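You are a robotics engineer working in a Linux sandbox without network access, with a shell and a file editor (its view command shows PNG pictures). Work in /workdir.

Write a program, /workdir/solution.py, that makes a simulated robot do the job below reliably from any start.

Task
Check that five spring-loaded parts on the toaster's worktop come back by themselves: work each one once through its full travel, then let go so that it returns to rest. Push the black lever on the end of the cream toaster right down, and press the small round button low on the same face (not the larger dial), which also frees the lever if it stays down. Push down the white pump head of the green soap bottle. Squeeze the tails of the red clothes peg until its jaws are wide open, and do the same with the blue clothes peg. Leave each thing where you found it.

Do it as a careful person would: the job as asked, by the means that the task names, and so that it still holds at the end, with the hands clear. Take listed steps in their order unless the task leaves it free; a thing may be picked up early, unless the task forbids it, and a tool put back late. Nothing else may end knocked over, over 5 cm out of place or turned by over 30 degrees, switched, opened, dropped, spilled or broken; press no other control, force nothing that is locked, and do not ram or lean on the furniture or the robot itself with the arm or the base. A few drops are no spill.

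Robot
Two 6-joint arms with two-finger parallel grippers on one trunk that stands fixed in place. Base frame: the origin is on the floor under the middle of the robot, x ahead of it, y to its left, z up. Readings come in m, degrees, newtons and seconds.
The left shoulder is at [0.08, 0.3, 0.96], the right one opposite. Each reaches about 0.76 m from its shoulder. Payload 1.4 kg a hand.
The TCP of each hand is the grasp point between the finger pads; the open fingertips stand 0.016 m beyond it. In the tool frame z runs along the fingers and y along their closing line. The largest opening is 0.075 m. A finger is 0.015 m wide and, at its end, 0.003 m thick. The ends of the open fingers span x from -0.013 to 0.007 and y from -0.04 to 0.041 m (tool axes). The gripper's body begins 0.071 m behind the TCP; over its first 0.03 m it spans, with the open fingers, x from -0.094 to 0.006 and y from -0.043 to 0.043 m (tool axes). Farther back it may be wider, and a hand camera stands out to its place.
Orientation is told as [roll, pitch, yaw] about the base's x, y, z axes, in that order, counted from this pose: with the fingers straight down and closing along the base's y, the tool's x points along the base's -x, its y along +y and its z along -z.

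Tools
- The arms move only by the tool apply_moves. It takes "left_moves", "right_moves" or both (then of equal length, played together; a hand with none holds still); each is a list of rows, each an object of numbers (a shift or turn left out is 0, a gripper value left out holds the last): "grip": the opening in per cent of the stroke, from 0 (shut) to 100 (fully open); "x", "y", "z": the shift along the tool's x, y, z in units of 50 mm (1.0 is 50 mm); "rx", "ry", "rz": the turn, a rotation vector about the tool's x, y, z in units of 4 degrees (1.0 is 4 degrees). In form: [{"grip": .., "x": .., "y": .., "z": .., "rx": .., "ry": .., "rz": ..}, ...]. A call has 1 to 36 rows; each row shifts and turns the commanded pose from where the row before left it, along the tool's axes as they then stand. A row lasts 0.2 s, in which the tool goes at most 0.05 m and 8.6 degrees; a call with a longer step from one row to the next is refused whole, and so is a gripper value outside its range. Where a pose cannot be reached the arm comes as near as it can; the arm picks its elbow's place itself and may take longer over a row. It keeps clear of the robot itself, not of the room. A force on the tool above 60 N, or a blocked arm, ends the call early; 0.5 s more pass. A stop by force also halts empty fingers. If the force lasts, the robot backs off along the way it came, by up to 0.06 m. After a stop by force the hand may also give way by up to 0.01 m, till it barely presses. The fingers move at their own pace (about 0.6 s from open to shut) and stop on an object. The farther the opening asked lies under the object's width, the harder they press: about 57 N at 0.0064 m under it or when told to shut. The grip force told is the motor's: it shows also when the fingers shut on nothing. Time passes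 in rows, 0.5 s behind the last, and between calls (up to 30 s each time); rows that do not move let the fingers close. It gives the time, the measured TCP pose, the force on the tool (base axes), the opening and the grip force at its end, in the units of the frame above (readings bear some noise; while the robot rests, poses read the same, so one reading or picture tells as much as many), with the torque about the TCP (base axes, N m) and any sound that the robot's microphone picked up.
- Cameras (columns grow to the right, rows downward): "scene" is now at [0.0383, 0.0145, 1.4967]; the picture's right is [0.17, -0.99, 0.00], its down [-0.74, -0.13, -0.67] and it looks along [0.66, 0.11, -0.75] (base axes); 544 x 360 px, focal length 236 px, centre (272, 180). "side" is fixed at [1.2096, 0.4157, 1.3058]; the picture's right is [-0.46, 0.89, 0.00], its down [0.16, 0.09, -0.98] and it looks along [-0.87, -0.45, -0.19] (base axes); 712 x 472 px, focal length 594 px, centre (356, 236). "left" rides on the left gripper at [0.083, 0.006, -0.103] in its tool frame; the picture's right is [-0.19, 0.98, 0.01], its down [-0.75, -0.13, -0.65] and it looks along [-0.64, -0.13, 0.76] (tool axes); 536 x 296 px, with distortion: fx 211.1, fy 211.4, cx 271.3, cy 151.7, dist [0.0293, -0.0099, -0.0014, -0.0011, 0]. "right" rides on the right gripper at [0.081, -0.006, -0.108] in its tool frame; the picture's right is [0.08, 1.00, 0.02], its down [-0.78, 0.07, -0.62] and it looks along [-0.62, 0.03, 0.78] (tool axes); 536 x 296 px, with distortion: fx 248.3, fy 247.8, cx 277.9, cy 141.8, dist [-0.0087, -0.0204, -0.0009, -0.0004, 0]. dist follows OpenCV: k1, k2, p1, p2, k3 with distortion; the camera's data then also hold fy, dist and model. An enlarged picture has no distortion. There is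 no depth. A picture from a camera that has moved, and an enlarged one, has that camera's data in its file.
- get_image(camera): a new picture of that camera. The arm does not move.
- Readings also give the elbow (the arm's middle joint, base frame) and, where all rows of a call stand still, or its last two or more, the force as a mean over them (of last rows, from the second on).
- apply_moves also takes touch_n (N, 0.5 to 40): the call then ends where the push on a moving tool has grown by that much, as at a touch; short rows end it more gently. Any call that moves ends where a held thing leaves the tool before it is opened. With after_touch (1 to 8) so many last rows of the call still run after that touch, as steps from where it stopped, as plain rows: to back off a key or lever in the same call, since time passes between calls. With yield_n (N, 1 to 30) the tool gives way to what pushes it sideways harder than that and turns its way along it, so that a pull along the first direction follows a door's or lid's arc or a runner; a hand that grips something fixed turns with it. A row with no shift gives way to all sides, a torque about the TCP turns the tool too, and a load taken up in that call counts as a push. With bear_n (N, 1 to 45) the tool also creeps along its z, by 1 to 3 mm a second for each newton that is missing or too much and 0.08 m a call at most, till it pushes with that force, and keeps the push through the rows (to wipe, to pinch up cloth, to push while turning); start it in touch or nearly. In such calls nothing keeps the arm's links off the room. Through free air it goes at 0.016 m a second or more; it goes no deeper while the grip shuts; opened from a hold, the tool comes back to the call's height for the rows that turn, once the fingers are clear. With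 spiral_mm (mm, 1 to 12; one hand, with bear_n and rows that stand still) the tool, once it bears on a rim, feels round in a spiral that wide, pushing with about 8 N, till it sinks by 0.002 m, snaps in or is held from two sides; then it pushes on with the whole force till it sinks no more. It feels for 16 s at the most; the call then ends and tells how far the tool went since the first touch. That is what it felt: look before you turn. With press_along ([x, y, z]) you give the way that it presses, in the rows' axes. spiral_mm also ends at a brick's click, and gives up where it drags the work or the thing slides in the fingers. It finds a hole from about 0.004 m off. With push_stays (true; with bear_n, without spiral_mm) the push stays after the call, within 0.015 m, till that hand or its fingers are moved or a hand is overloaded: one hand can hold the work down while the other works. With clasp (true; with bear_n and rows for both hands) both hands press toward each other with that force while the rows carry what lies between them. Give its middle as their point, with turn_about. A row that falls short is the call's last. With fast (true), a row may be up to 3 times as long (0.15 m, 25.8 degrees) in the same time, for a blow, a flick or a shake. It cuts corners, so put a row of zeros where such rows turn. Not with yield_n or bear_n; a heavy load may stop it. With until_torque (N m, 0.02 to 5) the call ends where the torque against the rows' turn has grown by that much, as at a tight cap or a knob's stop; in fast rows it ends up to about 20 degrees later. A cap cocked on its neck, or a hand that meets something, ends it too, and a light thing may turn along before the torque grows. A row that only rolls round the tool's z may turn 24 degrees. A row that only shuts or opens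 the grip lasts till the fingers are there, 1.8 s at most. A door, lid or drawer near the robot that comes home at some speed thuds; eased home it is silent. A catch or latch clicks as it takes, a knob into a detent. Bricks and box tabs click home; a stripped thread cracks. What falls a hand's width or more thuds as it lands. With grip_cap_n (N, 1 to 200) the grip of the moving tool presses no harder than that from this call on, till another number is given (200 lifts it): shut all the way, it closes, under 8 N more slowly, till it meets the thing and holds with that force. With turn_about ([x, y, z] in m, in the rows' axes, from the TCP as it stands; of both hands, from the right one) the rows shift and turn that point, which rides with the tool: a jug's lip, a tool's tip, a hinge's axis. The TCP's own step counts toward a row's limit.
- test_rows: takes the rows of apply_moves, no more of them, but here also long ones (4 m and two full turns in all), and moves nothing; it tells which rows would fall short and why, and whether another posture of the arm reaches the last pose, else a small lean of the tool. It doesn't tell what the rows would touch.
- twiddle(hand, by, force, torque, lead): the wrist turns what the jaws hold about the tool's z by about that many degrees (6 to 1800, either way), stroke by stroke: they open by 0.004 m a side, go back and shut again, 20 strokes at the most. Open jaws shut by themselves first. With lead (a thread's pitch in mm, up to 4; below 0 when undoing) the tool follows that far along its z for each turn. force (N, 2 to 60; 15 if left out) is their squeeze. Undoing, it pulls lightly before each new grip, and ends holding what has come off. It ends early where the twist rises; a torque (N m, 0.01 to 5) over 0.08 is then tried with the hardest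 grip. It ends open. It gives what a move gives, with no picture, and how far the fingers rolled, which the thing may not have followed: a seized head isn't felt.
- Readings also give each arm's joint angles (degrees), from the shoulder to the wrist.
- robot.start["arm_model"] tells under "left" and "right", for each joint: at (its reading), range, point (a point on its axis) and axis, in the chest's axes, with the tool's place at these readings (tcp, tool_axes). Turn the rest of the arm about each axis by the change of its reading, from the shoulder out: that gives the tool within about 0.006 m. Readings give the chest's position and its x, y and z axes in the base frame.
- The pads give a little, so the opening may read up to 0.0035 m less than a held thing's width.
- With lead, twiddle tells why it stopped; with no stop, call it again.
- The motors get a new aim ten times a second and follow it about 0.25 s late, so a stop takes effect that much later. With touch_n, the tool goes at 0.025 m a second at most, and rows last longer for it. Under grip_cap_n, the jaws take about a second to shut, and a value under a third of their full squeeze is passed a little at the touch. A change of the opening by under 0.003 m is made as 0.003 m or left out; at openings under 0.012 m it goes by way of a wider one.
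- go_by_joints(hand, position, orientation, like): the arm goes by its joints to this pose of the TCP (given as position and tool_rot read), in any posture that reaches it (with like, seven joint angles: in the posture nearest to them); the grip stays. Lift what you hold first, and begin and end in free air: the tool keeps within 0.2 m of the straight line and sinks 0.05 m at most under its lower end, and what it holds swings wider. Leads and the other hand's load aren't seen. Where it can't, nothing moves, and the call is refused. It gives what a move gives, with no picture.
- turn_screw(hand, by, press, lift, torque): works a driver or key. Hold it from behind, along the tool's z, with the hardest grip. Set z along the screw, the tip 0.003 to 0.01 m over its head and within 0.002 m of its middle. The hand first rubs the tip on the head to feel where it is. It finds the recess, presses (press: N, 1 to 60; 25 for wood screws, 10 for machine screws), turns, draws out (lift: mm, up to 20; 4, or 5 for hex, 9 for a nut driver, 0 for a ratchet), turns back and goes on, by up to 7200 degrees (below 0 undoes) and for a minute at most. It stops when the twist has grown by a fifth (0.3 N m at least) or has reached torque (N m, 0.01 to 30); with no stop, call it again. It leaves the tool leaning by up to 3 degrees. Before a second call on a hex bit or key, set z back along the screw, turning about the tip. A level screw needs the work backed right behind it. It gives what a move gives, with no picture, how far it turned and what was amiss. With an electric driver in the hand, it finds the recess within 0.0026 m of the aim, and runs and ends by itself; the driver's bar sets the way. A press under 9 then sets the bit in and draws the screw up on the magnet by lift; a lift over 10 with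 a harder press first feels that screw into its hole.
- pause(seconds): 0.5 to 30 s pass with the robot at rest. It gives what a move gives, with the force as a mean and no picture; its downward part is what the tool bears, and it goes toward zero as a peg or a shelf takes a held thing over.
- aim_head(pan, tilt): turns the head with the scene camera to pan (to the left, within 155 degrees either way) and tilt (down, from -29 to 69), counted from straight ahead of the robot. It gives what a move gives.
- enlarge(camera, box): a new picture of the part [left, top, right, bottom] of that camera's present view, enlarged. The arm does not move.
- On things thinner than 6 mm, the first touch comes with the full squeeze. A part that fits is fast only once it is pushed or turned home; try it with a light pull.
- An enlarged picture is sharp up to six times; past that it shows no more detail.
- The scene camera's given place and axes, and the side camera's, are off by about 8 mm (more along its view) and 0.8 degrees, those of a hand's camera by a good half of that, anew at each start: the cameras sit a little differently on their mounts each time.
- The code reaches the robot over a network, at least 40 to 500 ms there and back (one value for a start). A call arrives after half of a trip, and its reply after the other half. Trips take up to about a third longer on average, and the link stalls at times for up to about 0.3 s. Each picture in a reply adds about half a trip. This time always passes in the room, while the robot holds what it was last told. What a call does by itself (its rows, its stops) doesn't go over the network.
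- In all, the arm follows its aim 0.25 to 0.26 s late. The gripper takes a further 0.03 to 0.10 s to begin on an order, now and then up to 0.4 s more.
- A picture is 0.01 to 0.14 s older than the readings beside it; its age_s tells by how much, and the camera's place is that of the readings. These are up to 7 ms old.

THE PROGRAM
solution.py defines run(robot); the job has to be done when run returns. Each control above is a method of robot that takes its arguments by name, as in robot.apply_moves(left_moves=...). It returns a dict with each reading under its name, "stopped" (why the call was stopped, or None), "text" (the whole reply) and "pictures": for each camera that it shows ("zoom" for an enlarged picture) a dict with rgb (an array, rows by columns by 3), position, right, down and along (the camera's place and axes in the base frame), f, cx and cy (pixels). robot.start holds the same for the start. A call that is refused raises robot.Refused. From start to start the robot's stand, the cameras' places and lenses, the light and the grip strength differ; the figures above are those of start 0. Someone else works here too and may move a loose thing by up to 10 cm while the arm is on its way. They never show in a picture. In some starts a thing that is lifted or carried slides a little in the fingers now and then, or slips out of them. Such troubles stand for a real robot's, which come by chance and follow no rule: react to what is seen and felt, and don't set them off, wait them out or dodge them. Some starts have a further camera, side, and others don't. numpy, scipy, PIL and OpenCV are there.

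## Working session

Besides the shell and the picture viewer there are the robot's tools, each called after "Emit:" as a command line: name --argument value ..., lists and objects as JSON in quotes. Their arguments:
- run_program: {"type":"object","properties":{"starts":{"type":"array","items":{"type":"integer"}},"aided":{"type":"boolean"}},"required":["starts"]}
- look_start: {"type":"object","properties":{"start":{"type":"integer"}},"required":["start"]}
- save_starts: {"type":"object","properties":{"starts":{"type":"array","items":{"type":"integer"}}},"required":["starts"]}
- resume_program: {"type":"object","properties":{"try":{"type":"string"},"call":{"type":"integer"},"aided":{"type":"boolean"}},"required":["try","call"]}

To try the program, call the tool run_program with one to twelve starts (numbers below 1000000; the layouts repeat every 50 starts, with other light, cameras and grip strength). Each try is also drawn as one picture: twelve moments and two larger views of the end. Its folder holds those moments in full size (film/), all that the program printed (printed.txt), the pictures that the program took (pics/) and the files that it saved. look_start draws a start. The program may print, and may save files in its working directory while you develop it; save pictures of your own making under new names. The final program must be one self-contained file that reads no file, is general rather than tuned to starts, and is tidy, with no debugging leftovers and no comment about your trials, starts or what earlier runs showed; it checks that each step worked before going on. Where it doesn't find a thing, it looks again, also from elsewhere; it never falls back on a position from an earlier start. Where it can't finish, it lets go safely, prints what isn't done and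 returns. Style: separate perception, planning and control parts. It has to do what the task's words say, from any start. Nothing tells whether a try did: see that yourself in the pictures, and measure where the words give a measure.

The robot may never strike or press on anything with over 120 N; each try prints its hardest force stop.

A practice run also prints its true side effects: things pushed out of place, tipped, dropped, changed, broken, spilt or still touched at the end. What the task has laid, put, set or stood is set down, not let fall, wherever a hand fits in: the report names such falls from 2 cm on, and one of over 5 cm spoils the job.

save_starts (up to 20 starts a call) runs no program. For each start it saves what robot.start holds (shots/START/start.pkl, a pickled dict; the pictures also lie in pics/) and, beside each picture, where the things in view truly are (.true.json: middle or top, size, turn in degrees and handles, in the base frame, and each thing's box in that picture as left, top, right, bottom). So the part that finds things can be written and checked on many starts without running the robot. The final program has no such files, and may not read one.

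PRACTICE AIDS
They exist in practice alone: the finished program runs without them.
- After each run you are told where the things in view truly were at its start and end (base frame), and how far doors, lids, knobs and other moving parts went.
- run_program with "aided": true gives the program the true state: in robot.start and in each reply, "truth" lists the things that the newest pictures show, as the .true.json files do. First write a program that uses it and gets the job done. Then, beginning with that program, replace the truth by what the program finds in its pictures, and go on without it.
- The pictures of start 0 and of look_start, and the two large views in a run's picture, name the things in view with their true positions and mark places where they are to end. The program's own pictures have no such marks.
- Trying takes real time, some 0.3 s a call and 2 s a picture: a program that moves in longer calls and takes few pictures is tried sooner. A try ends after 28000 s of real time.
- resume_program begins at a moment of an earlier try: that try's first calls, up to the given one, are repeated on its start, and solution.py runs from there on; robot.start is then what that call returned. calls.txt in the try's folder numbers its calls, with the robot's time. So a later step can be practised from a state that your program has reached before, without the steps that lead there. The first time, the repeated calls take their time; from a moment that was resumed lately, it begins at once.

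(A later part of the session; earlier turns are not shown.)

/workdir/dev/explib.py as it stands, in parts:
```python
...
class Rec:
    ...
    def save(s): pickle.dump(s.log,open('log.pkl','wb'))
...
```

```bash
cd /workdir && sed -n 520,960p solution.py
```

```text
ELBOW, SWIVEL = 2, 4


class ArmModel:
    """One arm's kinematics and bulk. All methods take one posture or an array of postures."""

    STRAIGHTEST_ELBOW = 31 * DEG
    STIFFNESS = np.array([80.0, 80, 80, 10, 10, 10])
    MOST_SHIFT, MOST_TWIST, MOST_FORCE = 0.208, 38 * DEG, 48

    def __init__(self, start, side):
        data = start["arm_model"][side]
        chest, chest_axes = np.array(start["chest position"]), np.array(start["chest axes"])
        self.used = [i for i, axis in enumerate(data["axis"]) if any(axis)]
        self.reference = np.array(data["at"])[self.used] * DEG
        self.points = chest + np.array(data["point"])[self.used] @ chest_axes
        self.hinges = unit(np.array(data["axis"])[self.used] @ chest_axes)
        self.tcp, self.axes = read_pose(start, side)
        self.low, self.high = (np.array(data["range"])[self.used] + (2, -2)).T * DEG
        self.low[ELBOW] = self.STRAIGHTEST_ELBOW
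        self.wide_view = View(start["pictures"][side])
        self.mount = ((self.wide_view.origin - self.tcp) @ self.axes,
                      self.axes.T @ self.wide_view.axes)

    def chain(self, joints):
        """The TCP, the tool's axes, and a point and the direction of each joint's axis."""
        turn, shift, points, hinges = np.eye(3), np.zeros(joints.shape[:-1] + (3,)), [], []
        for i, (point, hinge) in enumerate(zip(self.points, self.hinges)):
            points.append(turn @ point + shift)
            turn = turn @ rotation(hinge, joints[..., i] - self.reference[i])
            hinges.append(turn @ hinge)
            shift = points[-1] - turn @ point
        return turn @ self.tcp + shift, turn @ self.axes, np.stack(points, -2), np.stack(hinges, -2)

    def pose(self, joints, tool_point=np.zeros(3)):
        tcp, axes, _, _ = self.chain(joints)
        return tcp + turned(axes, tool_point), axes

    def camera(self, joints):
        origin, axes = self.pose(joints, self.mount[0])
        return origin, axes @ self.mount[1]

    def lead(self, joints, tool_point, force):
        """The angles by which the joints' aim has to lead for the tool point to push with a force."""
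        tcp, axes, points, hinges = self.chain(joints)
        point = tcp + turned(axes, tool_point)
        return np.cross(hinges, point[..., None, :] - points) @ force / self.STIFFNESS

    def give(self, joints, tool_point, direction):
        """How far the big joints yield to a newton; the less, the more an error of aim pushes."""
        return self.lead(joints, tool_point, direction)[..., :3] ** 2 @ self.STIFFNESS[:3]

    def strength(self, joints, tool_point, direction):
        """The most force along a direction that the soft joints bear in a posture."""
        forces = np.arange(self.MOST_FORCE) + 1
        aims = joints + np.multiply.outer(forces, self.lead(joints, tool_point, direction))
        (place, axes), (aimed_places, aimed_axes) = self.pose(joints), self.pose(aims)
        shifts = np.linalg.norm(aimed_places - place, axis=-1)
        twists = np.linalg.norm(rotation_vector(aimed_axes @ np.swapaxes(axes, -1, -2)), axis=-1)
        in_range = ((aims >= self.low) & (aims <= self.high)).all(-1)
        return (in_range & (shifts < self.MOST_SHIFT) & (twists < self.MOST_TWIST)).sum(0)

    def solve(self, place, axes, tool_point, seed, margin=0.0):
        """Joints that bring the tool point to a place, and whether the axes are met as well.

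        At the end of the reach the axes give way before the place does.
        """
        joints = np.broadcast_to(seed, axes.shape[:-2] + (6,))
        low, high = self.low + margin, self.high - margin
        for weight in np.geomspace(0.3, 0.02, 24):
            tcp, now, points, hinges = self.chain(joints)
            point = tcp + turned(now, tool_point)
            miss, twist = place - point, rotation_vector(axes @ np.swapaxes(now, -1, -2))
            slopes = np.concatenate([np.cross(hinges, point[..., None, :] - points),
                                     weight * hinges], -1)
            error = np.concatenate([miss, weight * twist], -1)[..., None]
            for _ in range(2):
                normal = slopes @ np.swapaxes(slopes, -1, -2) + (0.05 * weight) ** 2 * np.eye(6)
                step = np.linalg.solve(normal, slopes @ error)[..., 0]
                stuck = ((joints <= low) & (step < 0)) | ((joints >= high) & (step > 0))
                slopes = slopes * ~stuck[..., None]
            step /= np.maximum(1, np.abs(step).max(-1, keepdims=True) / 0.4)
            joints = np.clip(joints + step, low, high)
        met = (np.linalg.norm(miss, axis=-1) < 0.001) & (np.linalg.norm(twist, axis=-1) < DEG)
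        return joints, met

    def balls(self, joints, gap):
        """Centres and radii of balls that cover hand and forearm; the first four: fingertips."""
        fingers = np.stack(both_fingers(FINGER_BALLS[:, :3], gap), 1).reshape(-1, 3)
        housing = self.mount[0] - 0.013 * self.mount[1][:, 2]
        stalk = np.linspace(housing, (-0.015, 0, housing[2]), 6)
        tcp, axes, points, hinges = self.chain(joints)
        hand = np.vstack([fingers, BODY_BALLS[:, :3], stalk]) @ np.swapaxes(axes, -1, -2)
        elbow, wrist, motor = points[..., 2, :], points[..., 3, :], points[..., 4, :]
        motor = motor + 0.6 * hinges[..., 4, :] * (
            (motor - wrist) * hinges[..., 4, :]).sum(-1, keepdims=True)
        links = [motor] + [wrist + share * (elbow - wrist) for share in (0, 0.25, 0.5)]
        radii = np.concatenate([np.repeat(FINGER_BALLS[:, 3], 2), BODY_BALLS[:, 3],
                                [0.019] + [0.008] * 5, [0.04] * 4])
        return np.concatenate([tcp[..., None, :] + hand, np.stack(links, -2)], -2), radii

    def share_in_view(self, joints, points, gap):
        """How much of the points the hand camera would show beside the fingers."""
        view, (origin, axes) = self.wide_view, self.camera(joints)
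        clear = 1.0 - gripper_mask(view, self.mount, gap).astype(np.float32)
        clear = cv2.blur(np.pad(clear[12:-12, 12:-12], 12), (15, 15))
        return sample(clear, view.project(points, (origin[..., None, :], axes))).mean(-1)


def read_pose(readings, side):
    turn = Rotation.from_euler("xyz", readings[side + "_tool_rot"], degrees=True).as_matrix()
    return np.array(readings[side + "_position"]), turn @ FINGERS_DOWN


class Worktop:
    """What is known of the worktop and of the things on it."""

    USUAL_HEIGHT = 0.9
    COOKWARE = grid((-0.08, 0.5), (0.04, 0.5), (0, 0.095))    # room left to pans, from the bottle

    def __init__(self):
        self.height = self.USUAL_HEIGHT
        self.toaster = Toaster("toaster", "black")
        self.bottle = Bottle("soap bottle", "green", "mixed", "white")
        self.pegs = [Peg("red peg", "red"), Peg("blue peg", "blue")]
        self.things = [self.toaster, self.bottle, *self.pegs]
        self.busy_arm = None    # the balls of an arm that waits over a part for help

    def clearance(self, model, joints, gap, target=None):
        """The room round the arm. Near a target, the fingertips may touch it and the worktop."""
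        centres, radii = model.balls(joints, gap)
        room = centres[..., 2] - self.height
        if target is not None:
            room = np.minimum(room, target.distance(centres))
            room[..., :4] = np.inf
            room[..., 4:8] += 0.012
        for thing in self.things:
            if thing is not target and thing.state is not None:
                room = np.minimum(room, thing.distance(centres))
        if self.busy_arm is not None:
            between = cdist(centres.reshape(-1, 3), self.busy_arm[0]) - self.busy_arm[1]
            room = np.minimum(room, between.min(1).reshape(room.shape))
        if self.bottle.state is not None:
            room = np.minimum(room, box_distance(centres - self.bottle.state[PLACE], self.COOKWARE))
        return (room - radii).min(-1)


@dataclass
class Contact:
    """Where a thing is to be touched, with the ways in which the hand might be held for it."""
    thing: Thing
    spot: np.ndarray        # in the thing's frame
    direction: np.ndarray   # of the last move, in the thing's frame
    stroke: float
    gap: float
    axes: np.ndarray
    tool_points: np.ndarray
    costs: np.ndarray


class Approach:
    """One way of making a contact. It keeps its own copy of the thing, as its arm sees it."""

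    def __init__(self, contact, index):
        self.contact, self.thing = contact, copy.copy(contact.thing)
        self.axes, self.tool_point = contact.axes[index], contact.tool_points[index]

    def direction(self):
        return rotation(UP, self.thing.state[YAW]) @ self.contact.direction

    def place(self, short_by=0.0):
        return self.thing.to_base(self.contact.spot) - short_by * self.direction()


def leaning_contact(thing, spot):
    """Ways to lay the shut fingers on a part. Level and swung aside, the wrist bears the most."""
    heading, lean, roll = grid(range(-100, 101, 4), range(54, 91, 4), (-90, 90)).T * DEG
    axes = hand_axes(heading, lean, roll)
    in_thing = rotation(UP, -thing.state[YAW]) @ axes
    backs = (np.vstack(both_fingers(FINGER_BACK, 0)) - PAD_MIDDLE) @ np.swapaxes(in_thing, -1, -2)
    over_part = box_distance(backs[..., :2] + spot[:2], thing.PART[:, :2]) < -0.002
    heights = np.where(over_part, backs[..., 2], np.inf)
    lowest = heights.min(1, keepdims=True)
    off_spot = np.where(heights < lowest + 0.001, np.linalg.norm(backs[..., :2], axis=-1), 0)
    return Contact(thing, spot, -UP, thing.STROKE, 0.0, axes, PAD_MIDDLE + lowest * in_thing[:, 2],
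                   (off_spot.max(1) / 0.015) ** 4)


def poking_contact(toaster):
    """Ways to press the button with the end of the shut fingers."""
    heading, lean, roll = grid(range(-60, 41, 10), range(30, 86, 5), range(-90, 91, 15)).T * DEG
    axes = hand_axes(heading, lean, roll)
    push = toaster.forward() @ axes
    leading = np.exp(push @ PAD_EDGE.T / 0.001)
    tool_points = leading @ PAD_EDGE / leading.sum(1, keepdims=True)
    costs = 4 * (1 - push[:, 2]) ** 2 + 4 * np.minimum(push[:, 0], 0) ** 2 + push[:, 1] ** 4
    return Contact(toaster, toaster.BUTTON_FACE, X_AXIS, 0.0, 0.0, axes, tool_points, costs)


def pinching_contact(peg):
    """Ways to stand the fingers beside a peg so that they cover only the ends of its tails."""
    flip, askew, lean, tip_over = grid((0, 180), range(-25, 26, 5), range(-28, 45, 4),
                                       range(-20, 21, 4)).T * DEG
    axes = hand_axes(peg.state[YAW] + flip + askew, lean, tip_over=tip_over)
    in_peg = rotation(UP, -peg.state[YAW]) @ axes
    edges = np.array(both_fingers(PAD_EDGE, peg.TAIL_WIDTH))[:, None] @ np.swapaxes(in_peg, -1, -2)
    lowest = edges[..., 2].min((0, 2))
    along = np.where(edges[..., 2] < lowest[:, None] + 0.8 * peg.THICKNESS, edges[..., 0], np.inf)
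    inmost = np.take_along_axis(edges, along.argmin(-1)[..., None, None], 2)[:, :, 0]
    middle = inmost.mean(0) + np.ptp(inmost, axis=0) * X_AXIS / 4
    tool_points = turned(np.swapaxes(in_peg, -1, -2), np.column_stack([middle[:, :2], lowest]))
    costs = (askew / DEG / 10) ** 2 + np.abs(tip_over / DEG / 8) ** 3 + ((lean / DEG - 5) / 28) ** 2
    spot = (peg.TAIL - peg.overlap / peg.state[SCALE]) * X_AXIS
    return Contact(peg, spot, -UP, 0.0, peg.TAIL_WIDTH + 0.019, axes, tool_points, costs)


def shortfall(value, wanted):
    return np.maximum(1 - value / wanted, 0) ** 2


def best_approach(worktop, model, seed, contact, tried_axes):
    """The cost, the approach and its lookout posture that suit an arm best."""
    thing, every = contact.thing, Approach(contact, slice(None))
    costs, joints = contact.costs.copy(), np.tile(seed, (len(contact.costs), 1))
    for axes in tried_axes:
        costs += 2 * shortfall(np.linalg.norm(rotation_vector(contact.axes @ axes.T), axis=1), 1)
    for depth in (contact.stroke, -0.02):
        left = np.flatnonzero(np.isfinite(costs))
        if not len(left):
            return np.inf, None, None
        joints[left], met = model.solve(every.place(-depth), contact.axes[left],
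                                        contact.tool_points[left], joints[left], margin=6 * DEG)
        room = worktop.clearance(model, joints[left], contact.gap, thing)
        marks = thing.marks(thing.state[TRAVEL] + max(depth, 0))
        costs[left] += np.where(met & (room > 0.005), 8 * shortfall(room, 0.025), np.inf)
        costs[left] += 3 * shortfall(model.share_in_view(joints[left], marks, contact.gap), 1)
        if contact.stroke:
            strength = model.strength(joints[left], contact.tool_points[left], every.direction())
            costs[left] += 0.4 * (model.MOST_FORCE - strength)
            costs[left] += 6 * shortfall(np.sin(joints[left, SWIVEL]), 0.5)
        else:
            give = model.give(joints[left], contact.tool_points[left], every.direction())
            costs[left] += 4 * shortfall(joints[left, ELBOW], 65 * DEG) + 8 * shortfall(give, 0.002)
    plans = []
    for i in np.argsort(costs)[:5]:
        approach = Approach(contact, i)
        cost, posture = best_lookout(worktop, model, joints[i], approach)
        plans.append((costs[i] + cost, approach, posture))
    return min(plans, key=lambda plan: plan[0])


def best_lookout(worktop, model, near, approach):
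    """The cost and posture of a place well clear of all from which the thing is seen."""
    contact, across = approach.contact, np.linspace(-0.05, 0.05, 5)
    standoffs = grid(across, across, (0.02, 0.04, 0.07)) - 0.03 * approach.direction()
    joints, met = model.solve(approach.place() + standoffs,
                              np.tile(approach.axes, (len(standoffs), 1, 1)), approach.tool_point,
                              near, margin=6 * DEG)
    marks = contact.thing.marks(contact.thing.state[TRAVEL])
    costs = (12 * shortfall(worktop.clearance(model, joints, contact.gap), 0.055)
             + 12 * shortfall(worktop.clearance(model, (joints + near) / 2, contact.gap), 0.025)
             + 8 * shortfall(model.share_in_view(joints, marks, contact.gap), 1)
             + 5 * np.linalg.norm(standoffs, axis=1) + 0.5 * ~met)
    best = costs.argmin()
    return costs[best], joints[best]


def best_release(worktop, model, joints, approach, shift, turn):
    """The tool's place and axes that shift and turn a held peg as far as may be; it may roll."""
    parts, shares, rolls = grid((0, 0.5, 1), np.linspace(0, 1, 9), np.arange(-24, 25, 3) * DEG).T
    place = model.pose(joints, approach.tool_point)[0] + np.outer(parts, shift)
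    axes = rotation(UP, shares * turn) @ rotation(approach.thing.forward(), rolls) @ approach.axes
    postures, met = model.solve(place, axes, approach.tool_point, joints, margin=3 * DEG)
    room = np.min([worktop.clearance(model, each, approach.contact.gap, approach.contact.thing)
                   for each in (postures, (joints + postures) / 2)], axis=0)
    costs = (((1 - shares) * turn / DEG / 8) ** 2 + (rolls / DEG / 12) ** 2
             + ((1 - parts) * np.linalg.norm(shift) / 0.012) ** 2 + 8 * shortfall(room, 0.025))
    costs[~met | (room < 0.003) | (np.abs(postures - joints).max(1) > 60 * DEG)] = np.inf
    if not np.isfinite(costs.min()):
        return place[0], approach.axes
    return place[costs.argmin()], axes[costs.argmin()]


def route(worktop, model, start, goal, gap):
    """Postures along a smooth curve from start to goal, bowed away from what is in between."""
    share = np.linspace(0, 1, 30)[:, None]
    bows = np.zeros((1, 6))
    for count, size in ((150, 20), (80, 8)):
        jitter = np.random.default_rng(0).normal(0, size * DEG, (count, 6))
        bows = np.vstack([bows, bows + jitter])
        paths = start + share * (goal - start) + 4 * share * (1 - share) * bows[:, None]
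        paths = np.clip(paths, np.min([model.low + 5 * DEG, start, goal], 0),
                        np.max([model.high - 5 * DEG, start, goal], 0))
        room = worktop.clearance(model, paths, gap)
        best = (100 * (np.maximum(1 - room / 0.06, 0) ** 3).mean(1) + (bows ** 2).sum(1)).argmin()
        bows = bows[[best]]
    if room[best].min() < min(0.015, room[best, 0] - 0.004, room[best, -1] - 0.004):
        raise Setback("no clear way for the arm")
    return paths[best]


def way_from_rest(model, posture):
    """Postures from a rest beside the head's view to a posture, coming straight down on it."""
    outward, (place, axes) = np.sign(model.tcp[1]), model.pose(posture)
    rest, _ = model.solve(model.points[1] + (0.27, 0.04 * outward, 0.12),
                          hand_axes(8 * DEG * outward, 35 * DEG), np.zeros(3), posture)
    above, _ = model.solve(place + 0.09 * UP, axes, np.zeros(3), posture)
    return np.array([rest, above, posture])


# ------------------------------------------------------------------------------- control

def command(arms, control, **arguments):
    """Makes a call that moves arms; tells what went wrong in it, if anything."""
    try:
        reply = control(**arguments)
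    except arms[0].robot.Refused as refusal:
        return f"refused: {refusal}"
    for arm in arms:
        arm.read(reply)
    return reply["stopped"] or ("out of reach" if "out of reach" in reply["text"] else None)


def play(moves):
    """Plays the rows that are given for one arm or, equally many, for both."""
    arms = list(moves)
    for first in range(0, len(moves[arms[0]]), 36):
        rows = {arm.side + "_moves": moves[arm][first:first + 36] for arm in arms}
        trouble = command(arms, arms[0].robot.apply_moves, **rows)
        if trouble:
            for arm in arms:
                arm.settle(arm.motors)
            raise Setback(f"a move ended early: {trouble}")


class Arm:
    """Drives one arm. Postures passed in and out are true ones: readings plus the seen offsets."""

    USUAL_LAG = np.array([0.3, 0.7, 0.7, 0.6, 0.4, 0.3]) * DEG
    USUAL_GIVE, MOST_GIVE = 0.0004, 0.001   # how far a newton bends the arm, unseen by its readings

    def __init__(self, robot, side):
        self.robot, self.side = robot, side
        self.model = ArmModel(robot.start, side)
        self.offsets = self.unloaded_offsets = np.zeros(6)
        self.lags = np.array([-self.USUAL_LAG, self.USUAL_LAG])
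        self.sounds, self.approach, self.mount_checked = "", None, False
        self.read(robot.start)
        self.aim, self.force = self.motors, 0.0
        self.trail = way_from_rest(self.model, self.motors)
        self.rest = self.trail[0]

    @property
    def joints(self):
        return self.motors + self.offsets

    def tip(self):
        return self.model.pose(self.joints, self.approach.tool_point)[0]

    def depth(self):
        """How far the tool point is past the approach's place."""
        return (self.tip() - self.approach.place()) @ self.approach.direction()

    def miss(self):
        """How far the tool point is beside the approach's line."""
        return np.linalg.norm(self.tip() - self.approach.place(-self.depth()))

    def correct(self, offsets):
        self.offsets = offsets
        if not self.force:
            self.unloaded_offsets = offsets

    def assume_depth(self, depth):
        """Takes the arm to have bent so that its tool point is truly at that depth."""
        self.correct(self._posture_at(self.approach.place(-depth)) - self.motors)

    def read(self, reply):
        self.motors = np.array(reply[self.side + "_joint angles"])[self.model.used] * DEG
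        self.gap, self.felt = reply[self.side + "_finger_gap"], reply[self.side + "_ft_force"]
        self.sounds += str(reply.get("heard") or "")

    def _rows(self, postures, pace=None, count=None):
        """Leads the motors' aim through the postures, in count rows or by pace metres a row."""
        aims = np.vstack([self.aim, np.clip(postures - self.offsets, self.model.low, self.model.high)])
        aims = np.vstack([np.linspace(a, b, 5)[:-1] for a, b in itertools.pairwise(aims)] + [aims[-1]])
        shifts, turns = self._steps(aims)
        lengths = np.maximum(np.linalg.norm(shifts, axis=1), 0.33 * np.linalg.norm(turns, axis=1))
        along = np.append(0, np.cumsum(lengths + 1e-9))
        time = np.linspace(0, 1, (count or int(np.ceil(along[-1] / pace))) + 1)
        eased = along[-1] * time ** 2 * (3 - 2 * time)
        aims = np.column_stack([np.interp(eased, along, angles) for angles in aims.T])
        shifts, turns = self._steps(aims)
        self.aim = aims[-1]
        return [dict(zip(("x", "y", "z", "rx", "ry", "rz"), map(float, row)))
                for row in np.hstack([shifts / 0.05, turns / (4 * DEG)])] + [{}]

    def _steps(self, postures):
        places, axes = self.model.pose(postures)
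        back = np.swapaxes(axes[:-1], -1, -2)
        return turned(back, np.diff(places, axis=0)), rotation_vector(back @ axes[1:])

    def _lag(self, way):
        """How far friction keeps the joints behind their aim when they are to go that way."""
        return self.lags.mean(0) + np.ptp(self.lags, axis=0) / 2 * np.clip(way / (0.3 * DEG), -1, 1)

    def follow(self, postures, pace):
        """Moves through free air, and notes how far the joints lag."""
        before, way = self.motors, postures[-1] - postures[-2]
        play({self: self._rows(postures[1:] + self._lag(way), pace)})
        lag, moved = self.aim - self.motors, self.motors - before
        if np.abs(lag).max() > 4 * DEG:
            self.settle(self.motors)
            raise Setback(f"the {self.side} arm is held back")
        sense, bounds = np.sign(way), ((way > 0).astype(int), range(6))
        surprise = lag - self.lags[bounds]
        telling = (moved * sense > 0.5 * DEG) | (surprise * sense > 0)
        self.lags[bounds] += 0.35 * surprise * (telling & (np.abs(lag) < 2 * DEG))

    def settle(self, motors):
        """Has the robot itself set its aim to a posture close by, which clears any slip of it."""
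        place, axes = self.model.pose(motors)
        angles = Rotation.from_matrix(axes @ FINGERS_DOWN).as_euler("xyz", degrees=True)
        like = np.zeros(7)
        like[self.model.used] = motors / DEG
        trouble = command([self], self.robot.go_by_joints, hand=self.side, position=place.tolist(),
                          orientation=angles.tolist(), like=like.tolist())
        self.aim, self.force = self.motors if trouble else motors, 0.0

    def set_out(self, path, approach):
        """Goes from rest to where an approach begins."""
        self.trail = path - self.offsets
        self.follow(path, 0.027)
        self.approach = approach

    def withdraw(self):
        """Goes to rest by the way it came."""
        nearest = np.linalg.norm(self.trail - self.motors, axis=1).argmin()
        self.follow(np.vstack([self.motors, self.trail[nearest::-1]]) + self.offsets, 0.027)
        self.settle(self.rest)

    def _posture_at(self, place):
```

```bash
cd /workdir && sed -n 960,1379p solution.py
```

```text
    def _posture_at(self, place):
        return self.model.solve(place, self.approach.axes, self.approach.tool_point, self.joints,
                                margin=np.abs(self.offsets) + DEG)[0]

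    def go(self, place, pace=0.006):
        """A short free move of the approach's tool point."""
        self.follow(np.array([self.joints, self._posture_at(place)]), pace)

    def _pushing(self, *pairs):
        """For pairs of depth and force, the aims at which the tool, held there, pushes so hard."""
        approach = self.approach
        postures = [self._posture_at(approach.place(-depth)) for depth, _ in pairs]
        leads = [self.model.lead(posture, approach.tool_point, force * approach.direction())
                 for posture, (_, force) in zip(postures, pairs)]
        self.force = pairs[-1][1]
        return np.add(postures, leads) + self._lag(postures[-1] - self.joints)

    def bear(self, depth, force=0.0):
        play({self: self._rows(self._pushing((depth, force)), pace=0.005)})

    def down_stroke(self, force):
        """Rows that bring the part to the end of its travel, evenly, and hold it with a force."""
        end = self.approach.contact.stroke
        pairs = [(end + self.USUAL_GIVE * push, push) for push in (force / 2, force)]
        return self._rows(self._pushing(*pairs), count=11)

    def up_stroke(self):
        """Rows that let the part come back behind the fingers, evenly."""
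        depth, self.offsets = self.depth(), self.unloaded_offsets
        return self._rows(self._pushing((depth, self.force / 2), (0, 0), (-0.008, 0)), count=11)

    def strength(self, depth=None):
        """The most force that the arm can push with, as it stands or at a depth."""
        approach, motors = self.approach, self.motors
        if depth is not None:
            motors = self._posture_at(approach.place(-depth)) - self.offsets
        return self.model.strength(motors, approach.tool_point, approach.direction())

    def grip(self, gap, rows=1):
        openings = np.clip(100 * np.linspace(self.gap, gap, rows + 1)[1:] / FULL_GAP, 0, 100)
        play({self: [{"grip": float(opening)} for opening in openings] + [{}, {}]})

    def touch(self):
        """Goes on along the approach till the tool stays behind its aim, and rests there lightly."""
        wanted = self.depth()
        while self.depth() < 0.015:
            before = self.depth()
            wanted += 0.004
            self.bear(wanted)
            if wanted - self.depth() > 0.005 and self.depth() - before < 0.0015:
                self.bear(self.depth(), 2.5)
                return
        raise Setback(f"the fingers met nothing beside the {self.approach.thing.name}")

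    def check_hold(self):
        approach = self.approach
        if self.depth() > approach.contact.stroke + 0.012 + self.force * self.MOST_GIVE:
            self.bear(self.depth())
            self.go(self.tip() - 0.03 * approach.axes[:, 2])
            raise Setback(f"the fingers slipped off the {approach.thing.name}")

    def lean_harder(self, step):
        """Adds to the push, if the arm can, and follows the part for as long as it gives way."""
        force = min(self.force + max(step, 0.1 * self.force), self.strength())
        if force < self.force + 1:
            return False
        for _ in range(8):
            before = self.depth()
            self.bear(before, force)
            self.check_hold()
            if self.depth() - before < 0.006:
                break
        if self.felt[2] < force - 8:    # the robot drops its aim if a part gives way between calls
            self.settle(self.motors)
        return True

    def poke_harder(self):
        """Adds a little to a level push; tells whether the thing still stands fast."""
        before = self.depth()
        self.bear(before + 0.001, self.force + 1.5)
        if self.miss() > 0.011:
            raise Setback(f"the fingers slipped on the {self.approach.thing.name}")
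        return self.depth() - before < (0.0018 if self.force > 13 else 0.004)

    def slide(self, place, axes):
        """Slides a held thing just over the worktop, till the tool has that place and those axes."""
        approach, lift = self.approach, 0.002 * UP
        shares = np.linspace(0, 1, 6)[:, None]
        turns = Rotation.from_rotvec(shares * rotation_vector(axes @ approach.axes.T)).as_matrix()
        places = self.tip() + shares * (place - self.tip()) + lift
        postures, _ = self.model.solve(places, turns @ approach.axes, approach.tool_point,
                                       self.joints, margin=np.abs(self.offsets) + DEG)
        approach.axes, self.force = axes, 0.0
        self.follow(np.vstack([self.joints, postures]), 0.006)

    def let_go(self):
        """Lets go of the part and draws off to where the approach began."""
        if self.approach is None:
            return
        approach = self.approach
        if self.gap < approach.contact.gap - 0.005:
            self.grip(approach.contact.gap)     # at once: a peg would creep out of slow fingers
        if self.force:
            play({self: self.up_stroke()})
        self.offsets = self.unloaded_offsets
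        if self.depth() > -0.018:
            self.go(self.tip() - (self.depth() + 0.022) * approach.direction())
        self.follow(np.array([self.motors, self.trail[-1]]) + self.offsets, 0.012)
        self.approach = None


class Eyes:
    """Takes the pictures and keeps the worktop's state up to date."""

    HEAD_AIMS = ((0, 47), (14, 43), (-14, 52))
    OFFSET_SPREAD = np.array([0.7, 1, 1, 2.5, 2.5, 2.5]) * DEG

    def __init__(self, robot, worktop):
        self.robot, self.worktop = robot, worktop
        self.head_aim = self.wide_view = None
        self.most_surprise = 3.7    # in spreads; a thing seen farther off is taken to have been moved

    def _enlarge(self, camera, wide_view, pixels, margin):
        reply = self.robot.enlarge(camera=camera, box=wide_view.box_round(pixels, margin))
        return View(reply["pictures"]["zoom"])

    def _head_view(self, points, margin):
        return self._enlarge("scene", self.wide_view, self.wide_view.project(points), margin)

    def _aim_head(self, aim):
        if aim != self.head_aim:
            self.robot.aim_head(pan=aim[0], tilt=aim[1])
            self.wide_view = View(self.robot.get_image(camera="scene")["pictures"]["scene"])
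            self.head_aim = aim

    def _hidden(self, view, thing):
        """The part of a head camera's picture in which the bottle would hide another thing."""
        bottle = self.worktop.bottle
        if thing is bottle or bottle.state is None:
            return None
        return cv2.dilate(paint(view.size, sum(view.draw(bottle, bottle.state), [])), np.ones((7, 7)))

    def _confirm(self, thing, guess):
        """Fits the thing in a close picture by the head camera; tells whether it is there."""
        view = self._head_view(thing.corners(guess), 10)
        state, met = fit_in_view(view, thing, guess, 30, self._hidden(view, thing))
        if met < thing.CRISP_SHARE or abs(state[SCALE] - 1) > 0.15:
            return False
        thing.state = state
        if thing is self.worktop.toaster:
            self.worktop.height = state[HEIGHT]
        return True

    def _find(self, overview, thing):
        guesses = sightings(overview, thing, self.worktop.height, self._hidden(overview, thing))
        if thing.state is not None:
            guesses += [thing.with_travel(travel) for travel in thing.RESTS]
        return any(self._confirm(thing, guess) for guess in guesses)

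    def survey(self, wanted, things=None):
        """Finds the things with the head camera, and looks round if the wanted one is missing."""
        missing = things or self.worktop.things
        for aim in self.HEAD_AIMS:
            self._aim_head(aim)
            area = grid((0.3, 0.75), (-0.28, 0.28), self.worktop.height + np.array([0, 0.1]))
            overview = self._head_view(area @ rotation(UP, aim[0] * DEG).T, 0)
            missing = [thing for thing in missing if not self._find(overview, thing)]
            if all(thing is not wanted and thing.state is not None for thing in missing):
                return
        if wanted in missing:
            raise Setback(f"the {wanted.name} was not found")

    def is_at_rest(self, thing):
        """Whether the thing's sprung part fits the head camera's picture better at rest than in."""
        self.survey(thing, [thing])
        view = self._head_view(thing.corners(), 10)
        fits = [fit_in_view(view, thing, thing.with_travel(travel), 10, self._hidden(view, thing))
                for travel in (0, thing.STROKE)]
        return share_met(fits[0]) >= share_met(fits[1])

    def check_mount(self, arm):
        """Finds how the hand camera sits on its bracket, unless that is known already."""
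        if arm.mount_checked:
            return
        model, wide = arm.model, arm.model.wide_view
        fits = [(model.mount, 0.6)]
        for gap in (FULL_GAP, 0.055, 0.035):
            arm.grip(gap)
            tips = wide.project(np.vstack(both_fingers(FINGER_END, arm.gap)), model.mount)
            fits.append(fit_mount(self._enlarge(arm.side, wide, tips, 30), model.mount, arm.gap))
            if share_met(fits[-1]) > 0.85:
                break
        model.mount, arm.mount_checked = max(fits, key=share_met)[0], True

    def look(self, arm, rough=False, travel=None):
        """Fits the thing in the hand camera's picture: corrects its state and the arm's offsets.

        travel tells about how far the sprung part is in by now. Gives whether the thing was seen.
        """
        thing, model, wide = arm.approach.thing, arm.model, arm.model.wide_view
        margin = 70 if rough else 30
        guess = np.concatenate([thing.state, arm.offsets])
        spread = np.concatenate([[0.01, 0.01, 0.007, 1.5 * DEG, 0, 0], self.OFFSET_SPREAD])
        spread *= 1.0 if rough else 0.4
        if travel is not None:
            guess[TRAVEL], spread[TRAVEL] = travel, 0.003
        pixels = wide.project(thing.corners(guess), model.camera(arm.joints))
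        view = self._enlarge(arm.side, wide, pixels, margin)

        def draw(numbers):
            return view.draw(thing, numbers[:6], model.camera(arm.motors + numbers[6:]))
        numbers, met = fit_outline([view.tone(colour) for colour in thing.colours], draw, guess,
                                   spread, margin * view.focal / wide.focal, 4 if rough else 3,
                                   gripper_mask(view, model.mount, arm.gap))
        surprise = np.linalg.norm((numbers - guess)[spread > 0] / spread[spread > 0])
        moved = rough and travel is None and surprise > self.most_surprise
        likely = np.abs(numbers[6:] / self.OFFSET_SPREAD).max() < 5
        if met > thing.CRISP_SHARE and likely and not moved:
            thing.state = numbers[:6]
            arm.correct(numbers[6:])
            return True
        return not rough and self.look(arm, True, travel)

    def guide(self, arm, rough=False):
        if not self.look(arm, rough):
            self.most_surprise += 0.5   # or else the cameras sit worse than usual
            raise Setback(f"the {arm.approach.thing.name} is not where it was seen")

# ------------------------------------------------------------------------------- the job

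class Job:
    ATTEMPTS = 5
    FIRM_PUSH, MOST_PUSH, MOST_POKE = 42, 47, 22

    def __init__(self, robot):
        self.worktop = Worktop()
        self.eyes = Eyes(robot, self.worktop)
        self.arms = [Arm(robot, "left"), Arm(robot, "right")]
        self.arms_out = self.arms[::-1]     # away from rest, in the order in which they set out
        self.tried_axes, self.strokes, self.setbacks = [], 0, 0

    def carry_out(self):
        """Does the steps in their order; gives the names of those that were not done."""
        toaster, bottle, red_peg, blue_peg = self.worktop.things
        steps = [("toaster lever", self.push_lever, toaster, False),
                 ("toaster button", self.press_button, toaster, True),
                 ("soap pump", self.push_pump, bottle, True),
                 ("red peg", self.squeeze, red_peg, True),
                 ("blue peg", self.squeeze, blue_peg, True)]
        return [step[0] for step in steps if not self.attempt(*step)]

    def attempt(self, name, work, thing, springs_back):
        """Works a part once and sees that it is back; tries anew where it could not be worked."""
        self.tried_axes, self.strokes, self.setbacks, worked = [], 0, 0, False
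        while not worked and self.setbacks < self.ATTEMPTS and self.strokes < thing.MOST_STROKES:
            try:
                self.clear_hands()
                self.eyes.survey(thing)
                work(thing)
                worked = True
            except Setback as setback:
                print(f"{name}: {setback}")
                self.setbacks += self.ATTEMPTS if isinstance(setback, DeadEnd) else 1
        for _ in range(self.ATTEMPTS):
            try:
                self.clear_hands()
                return worked and (not springs_back or self.eyes.is_at_rest(thing))
            except Setback as setback:
                print(f"after the {name}: {setback}")
        return False

    def clear_hands(self, but=0):
        """Lets go gently and brings the arms to rest, out of the head's view; but so many stay."""
        while len(self.arms_out) > but:
            arm = self.arms_out[-1]
            arm.let_go()
            arm.withdraw()
            self.arms_out.pop()
            self.eyes.check_mount(arm)

    def reach(self, contact):
        """Brings the better free arm to where its camera sees the thing."""
        self.worktop.busy_arm = None
        for busy in self.arms_out:
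            centres, radii = busy.model.balls(busy.joints, busy.gap)
            self.worktop.busy_arm = contact.thing.to_base(busy.approach.thing.to_local(centres)), radii
        plans = [(*best_approach(self.worktop, arm.model, arm.rest, contact, self.tried_axes), arm)
                 for arm in self.arms if arm not in self.arms_out]
        cost, approach, lookout, arm = min(plans, key=lambda plan: plan[0])
        if not np.isfinite(cost):
            raise Setback(f"no hand gets at the {contact.thing.name}")
        self.tried_axes.append(approach.axes)
        arm.grip(contact.gap)
        arm.correct(arm.offsets / 2)
        path = route(self.worktop, arm.model, arm.joints, lookout, contact.gap)
        self.arms_out.append(arm)
        arm.set_out(path, approach)
        self.eyes.guide(arm, rough=True)
        return arm

    def close_in(self, contact, short_by):
        """Brings a hand's fingers to just short of the contact, guided by its camera."""
        arm = self.reach(contact)
        arm.go(arm.approach.place(short_by + 0.016))
        self.line_up(arm, short_by)
        return arm

    def line_up(self, arm, short_by):
        self.eyes.guide(arm)
        for share in (1, 0.7, 0.7, 0.5, 0.5):    # play in the joints can make a full step overshoot
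            arm.go(arm.tip() + share * (arm.approach.place(short_by) - arm.tip()))
            self.eyes.guide(arm)
            if arm.miss() < 0.0025:
                break
        if arm.miss() > 0.005:
            raise Setback(f"the fingers do not line up with the {arm.approach.thing.name}")

    def lean_home(self, arm, step):
        """Leans on a part ever harder, till the hand camera shows that it goes no farther."""
        stroke, travels = arm.approach.contact.stroke, {-np.inf: -np.inf}
        while True:
            if arm.depth() > min(stroke - 0.008, arm.approach.thing.state[TRAVEL] + 0.02):
                if self.eyes.look(arm, travel=min(arm.depth(), stroke)):
                    travel = travels[arm.force] = arm.depth()
                    before = max(far for force, far in travels.items() if force < arm.force - 2.9)
                    if stroke - 0.0045 < travel < before + 0.0007:
                        return
            if sum(each.force for each in self.arms) >= self.MOST_PUSH or not arm.lean_harder(step):
                break
        if max(travels.values()) < stroke - 0.0045:
            raise Setback(f"the {arm.approach.thing.name} is too stiff")

    def push_lever(self, toaster):
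        if self.strokes and not self.eyes.is_at_rest(toaster):
            return      # a push that was cut short has taken it down into its latch
        arm = self.close_in(leaning_contact(toaster, toaster.LEVER_TOP), 0.008 - toaster.state[TRAVEL])
        self.strokes += 1
        arm.bear(toaster.state[TRAVEL])
        self.lean_home(arm, step=2)

    def push_pump(self, bottle):
        """Each wavering would give more soap, so the head goes down, and up, in one even move."""
        hands = self.arms_out
        arm = self.close_in(leaning_contact(bottle, bottle.HEAD_TOP), 0.008)
        depth = bottle.STROKE + arm.USUAL_GIVE * self.FIRM_PUSH
        if arm.strength(depth) < self.FIRM_PUSH:
            self.bring_other_hand(leaning_contact(bottle, bottle.SPOUT_TOP))
            self.line_up(arm, 0.006)
        strengths = {hand: hand.strength(depth) for hand in hands}
        share = (self.FIRM_PUSH - 4) / max(sum(strengths.values()), self.FIRM_PUSH)
        self.strokes += 1
        for hand in hands:
            hand.bear(-0.003)
        play({hand: hand.down_stroke(share * strengths[hand]) for hand in hands})
        for hand in hands:
            hand.check_hold()
        arm = max(hands, key=strengths.get)
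        arm.assume_depth(min(arm.depth(), bottle.STROKE))
        self.lean_home(arm, step=4)
        play({hand: hand.up_stroke() for hand in hands})

    def bring_other_hand(self, contact):
        """Brings the free hand in beside one that may be too weak alone, if it can be done."""
        for _ in range(3):
            try:
                self.close_in(contact, 0.008)
                return
            except Setback as setback:
                print(f"second hand: {setback}")
                self.clear_hands(but=1)

    def press_button(self, toaster):
        """Presses the button, which clicks early in its travel: at some 0.6 of the full force."""
        arm = self.close_in(poking_contact(toaster), 0.006)
        self.strokes += 1
        arm.sounds, click, stands_fast = "", np.inf, True
        arm.bear(0.001)
        while arm.force < 6 or (stands_fast and arm.force < min(1.75 * click + 1.5, self.MOST_POKE)):
            stands_fast = arm.poke_harder()
            if "click" in arm.sounds:
                click = min(click, arm.force)
        if click > arm.force:
            raise Setback("the button did not click")
        if arm.force < 1.5 * click:
            raise DeadEnd("it clicked, but is too stiff to go home before the toaster slides")

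    def squeeze(self, peg):
        """Shuts the fingers on the tails; their opening, and a thud, tell that the tails have met."""
        arm = self.close_in(pinching_contact(peg), 0.014)
        if peg.as_found is None:
            peg.as_found = arm.approach.thing.state
        arm.touch()
        arm.grip(peg.TAIL_WIDTH + 0.009, rows=2)    # a tilted hand has to sink as it shuts
        arm.sounds = ""
        arm.grip(0)
        least, most = np.array(peg.SQUEEZED_WIDTH) * peg.state[SCALE]
        if not least < arm.gap < most + 0.0015 * ("thud" in arm.sounds):
            peg.overlap += 0.004 if arm.gap <= least else -0.003
            raise Setback(f"the fingers shut to {1000 * arm.gap:.1f} mm, not on the tails' ends")
        self.put_back(arm, peg)

    def put_back(self, arm, peg):
        """Lets go of a held peg where and how it was found, and sees that it lies so."""
        approach = arm.approach
        along_fingers = np.cross(approach.axes[:, 1], UP)
        along_fingers *= along_fingers @ approach.thing.forward()
        shift, turn = peg.way_back(approach.thing.state, approach.contact.spot)
        turn -= np.arcsin(np.cross(approach.thing.forward(), unit(along_fingers))[2])
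        shift[HEIGHT] = 0
        arm.slide(*best_release(self.worktop, arm.model, arm.joints, approach, shift, turn))
        self.clear_hands()
        self.eyes.survey(peg, [peg])
        shift, turn = peg.way_back(peg.state)
        if abs(turn) > 24 * DEG or np.linalg.norm(shift[:2]) > 0.04:
            raise Setback("it does not lie as it was found")


def run(robot):
    not_done = Job(robot).carry_out()
    print("Not done: " + ", ".join(not_done) if not_done else "All five parts came back.")
```

View /workdir/runs/070_start74/film.png

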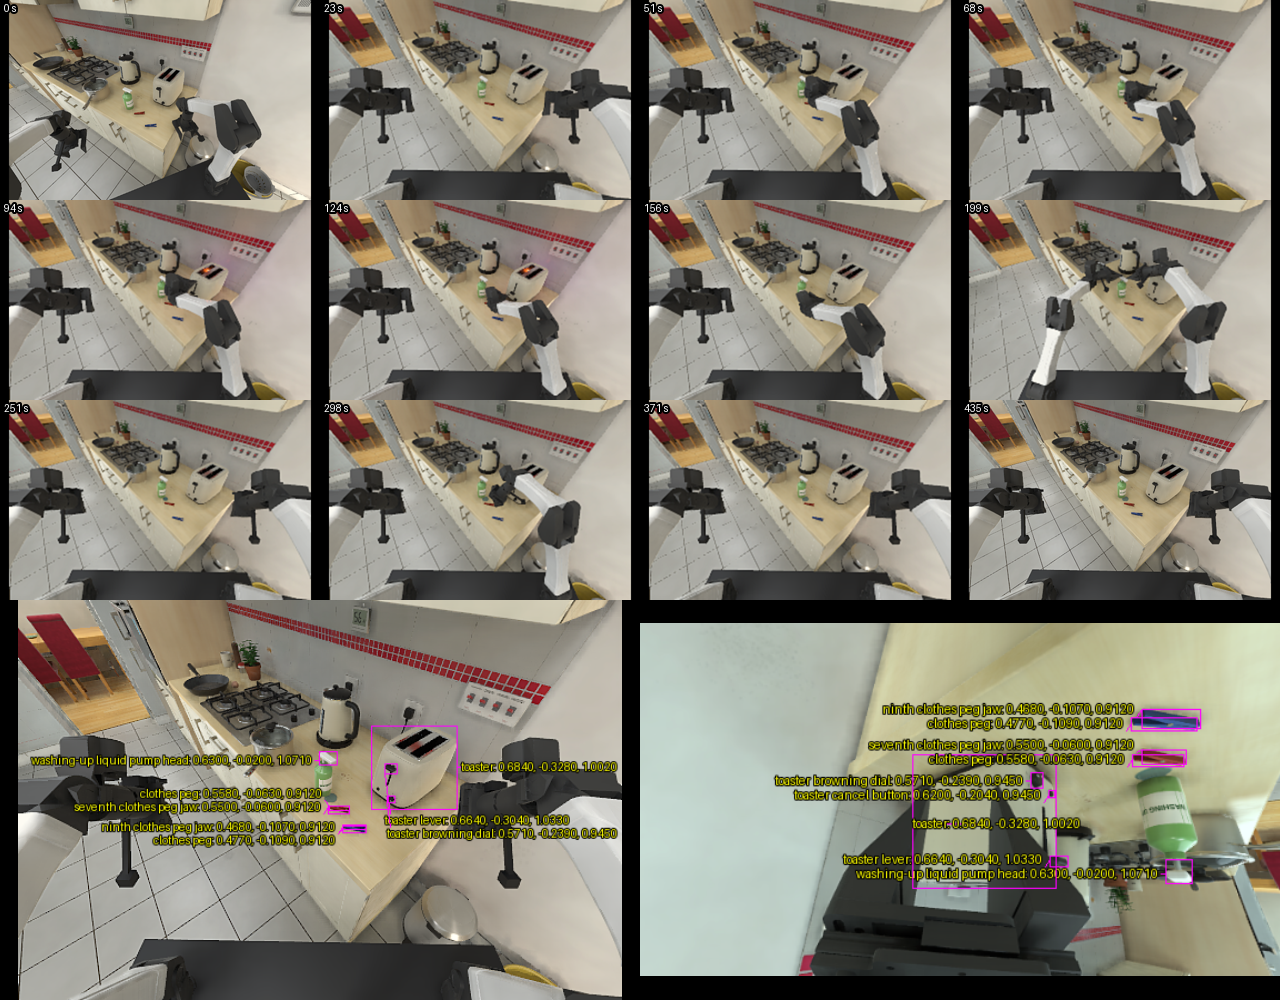

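```bash
cd /workdir && cat dev/evs.sh; sh dev/evs.sh 070_start74 160 231 | cut -c1-260; ls runs/070_start74/pics | tail -40
```

```text
#!/bin/sh
# evs.sh RUN_start FROM TO [exclude-regex]
awk -v a=$2 -v b=$3 '$1+0>=a && $1+0<=b' /workdir/runs/$1/events.txt | grep -v -E " (${4:-mount}) " | sed -e "s/('err', //; s/, / /g; s/-0\.0\b/0/g; s/ 0\.0\b/ 0/g; s/soap bottle/bottle/" | cut -c1-135
209_zoom.json
209_zoom.png
211_zoom.json
211_zoom.png
213_zoom.json
213_zoom.png
215_zoom.json
215_zoom.png
217_zoom.json
217_zoom.png
235_zoom.json
235_zoom.png
236_zoom.json
236_zoom.png
237_zoom.json
237_zoom.png
238_zoom.json
238_zoom.png
239_zoom.json
239_zoom.png
240_zoom.json
240_zoom.png
241_zoom.json
241_zoom.png
244_zoom.json
244_zoom.png
247_zoom.json
247_zoom.png
249_zoom.json
249_zoom.png
266_zoom.json
266_zoom.png
267_zoom.json
267_zoom.png
268_zoom.json
268_zoom.png
269_zoom.json
269_zoom.png
270_zoom.json
270_zoom.pngawk: fatal: cannot open file `/workdir/runs/070_start74/events.txt' for reading: No such file or directory
```

```bash
cd /workdir && cat dev/seq.py; cat dev/probe_truth.py; cat dev/build.sh; ls dev
```

```text
import sys,glob,json,os
for pat in sys.argv[1:]:
  for d in sorted(glob.glob(f'runs/{pat}*')):
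    t0=0;out=[]
    for l in open(d+'/calls.txt'):
        p=l.split(); t=float(p[1]); n=p[3]
        out.append(f'{t-t0:.1f}' if n=='apply_moves' else {'enlarge':'E','go_by_joints':'J'}.get(n,n[0])); t0=t
    s=' '.join(out).replace('E E','EE').replace('E E','EE')
    print(d[5:]); 
    for part in s.split(' J '): print('    ',part)
def run(robot):
    seen = list(robot.start.get("truth") or [])
    for camera in ("right", "left", "scene"):
        seen += list(robot.get_image(camera=camera).get("truth") or [])
    said = set()
    for thing in seen:
        text = str({k: v for k, v in thing.items() if k not in ("box", "size", "boxes")})
        if ("button" in text or "seventh" in text or "'toaster'" in text) and text not in said:
            said.add(text)
            print(text[:330])
#!/bin/sh
# build.sh final | build.sh [step words to keep]
cd /workdir; cat src/*.py > solution.py
[ "$1" = final ] || { echo "ONLY='$*'.split()" >> solution.py; cat dev/harness.py >> solution.py; }
python3 -c "import solution"
aims.py
btn.py
btn2.py
btn3.py
build.sh
but.py
cases.py
collect.py
common.py
conv.py
drop.py
drv.py
e1.py
e2.py
e3.py
e4.py
ed.py
evs.sh
explib.py
fingers.py
fingers2.py
first.py
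fittest.py
forces.py
handtest.py
harness.py
headtest.py
hold1.py
hold2.py
hold3.py
kin.py
lagfit.py
mounttest.py
moved.py
ov.py
peg.sh
pegfit.py
plantest.py
play.py
probe_truth.py
pumplog.py
refine2.py
reft.py
reft2.py
replay.py
res.py
seq.py
slip.py
slip2.py
sum.sh
surveytest.py
travtest.py
x1.py
x2.py
x3.py
x4.py
x5.py
x6.py
x7.py
xlib.py
```

```bash
cd /workdir && tail -75 runs/070_start74/calls.txt | cut -c1-120; ls runs/070_start74/pics/*.png | tail -30 | xargs -n1 basename | tr '\n' ' '; python3 - <<'E'
from PIL import Image, ImageDraw
import glob,os
fs=sorted(glob.glob('runs/070_start74/pics/*.png'))[-25:]
W,H=320,200
im=Image.new('RGB',(W*5,H*5))
for i,f in enumerate(fs):
    a=Image.open(f).convert('RGB').resize((W,H)); ImageDraw.Draw(a).text((3,3),os.path.basename(f),fill=(255,0,255))
    im.paste(a,(W*(i%5),H*(i//5)))
im.save('tmp/m74.png')
E
```

```text
157 304.3 s go_by_joints
158 305.0 s enlarge
159 306.0 s enlarge
160 307.1 s enlarge
161 308.1 s enlarge
162 309.1 s enlarge
163 310.1 s enlarge
164 311.8 s enlarge
165 312.9 s enlarge
166 314.0 s enlarge
167 315.4 s enlarge
168 319.4 s apply_moves
169 324.7 s apply_moves
170 325.2 s enlarge
171 328.1 s apply_moves
172 328.7 s enlarge
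173 331.3 s apply_moves
174 331.8 s enlarge
175 333.9 s apply_moves
176 334.4 s enlarge
177 336.4 s apply_moves
178 336.9 s enlarge
179 339.1 s apply_moves
180 339.6 s enlarge
181 341.8 s apply_moves
182 342.2 s enlarge
183 344.3 s apply_moves
184 345.8 s apply_moves
185 347.2 s apply_moves
186 348.6 s apply_moves
187 350.1 s apply_moves
188 351.5 s apply_moves
189 353.1 s apply_moves
190 355.2 s apply_moves
191 357.1 s apply_moves
192 359.0 s apply_moves
193 361.0 s apply_moves
194 363.2 s apply_moves
195 365.6 s apply_moves
196 370.7 s apply_moves
197 371.8 s go_by_joints
198 372.3 s enlarge
199 373.4 s enlarge
200 374.5 s enlarge
201 376.4 s enlarge
202 377.4 s enlarge
203 378.5 s enlarge
204 380.0 s enlarge
205 384.1 s apply_moves
206 390.1 s apply_moves
207 390.5 s enlarge
208 393.6 s apply_moves
209 394.1 s enlarge
210 396.3 s apply_moves
211 396.9 s enlarge
212 398.8 s apply_moves
213 400.4 s apply_moves
214 401.8 s apply_moves
215 403.3 s apply_moves
216 404.7 s apply_moves
217 406.1 s apply_moves
218 407.8 s apply_moves
219 410.1 s apply_moves
220 412.0 s apply_moves
221 414.9 s apply_moves
222 417.6 s apply_moves
223 419.8 s apply_moves
224 422.2 s apply_moves
225 427.8 s apply_moves
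226 429.0 s go_by_joints
227 429.6 s enlarge
228 430.8 s enlarge
229 431.7 s enlarge
230 433.0 s enlarge
231 434.1 s enlarge
193_zoom.png 194_zoom.png 195_zoom.png 196_zoom.png 197_zoom.png 198_zoom.png 199_zoom.png 201_zoom.png 204_zoom.png 206_zoom.png 209_zoom.png 211_zoom.png 213_zoom.png 215_zoom.png 217_zoom.png 235_zoom.png 236_zoom.png 237_zoom.png 238_zoom.png 239_zoom.png 240_zoom.png 241_zoom.png 244_zoom.png 247_zoom.png 249_zoom.png 266_zoom.png 267_zoom.png 268_zoom.png 269_zoom.png 270_zoom.png 
```

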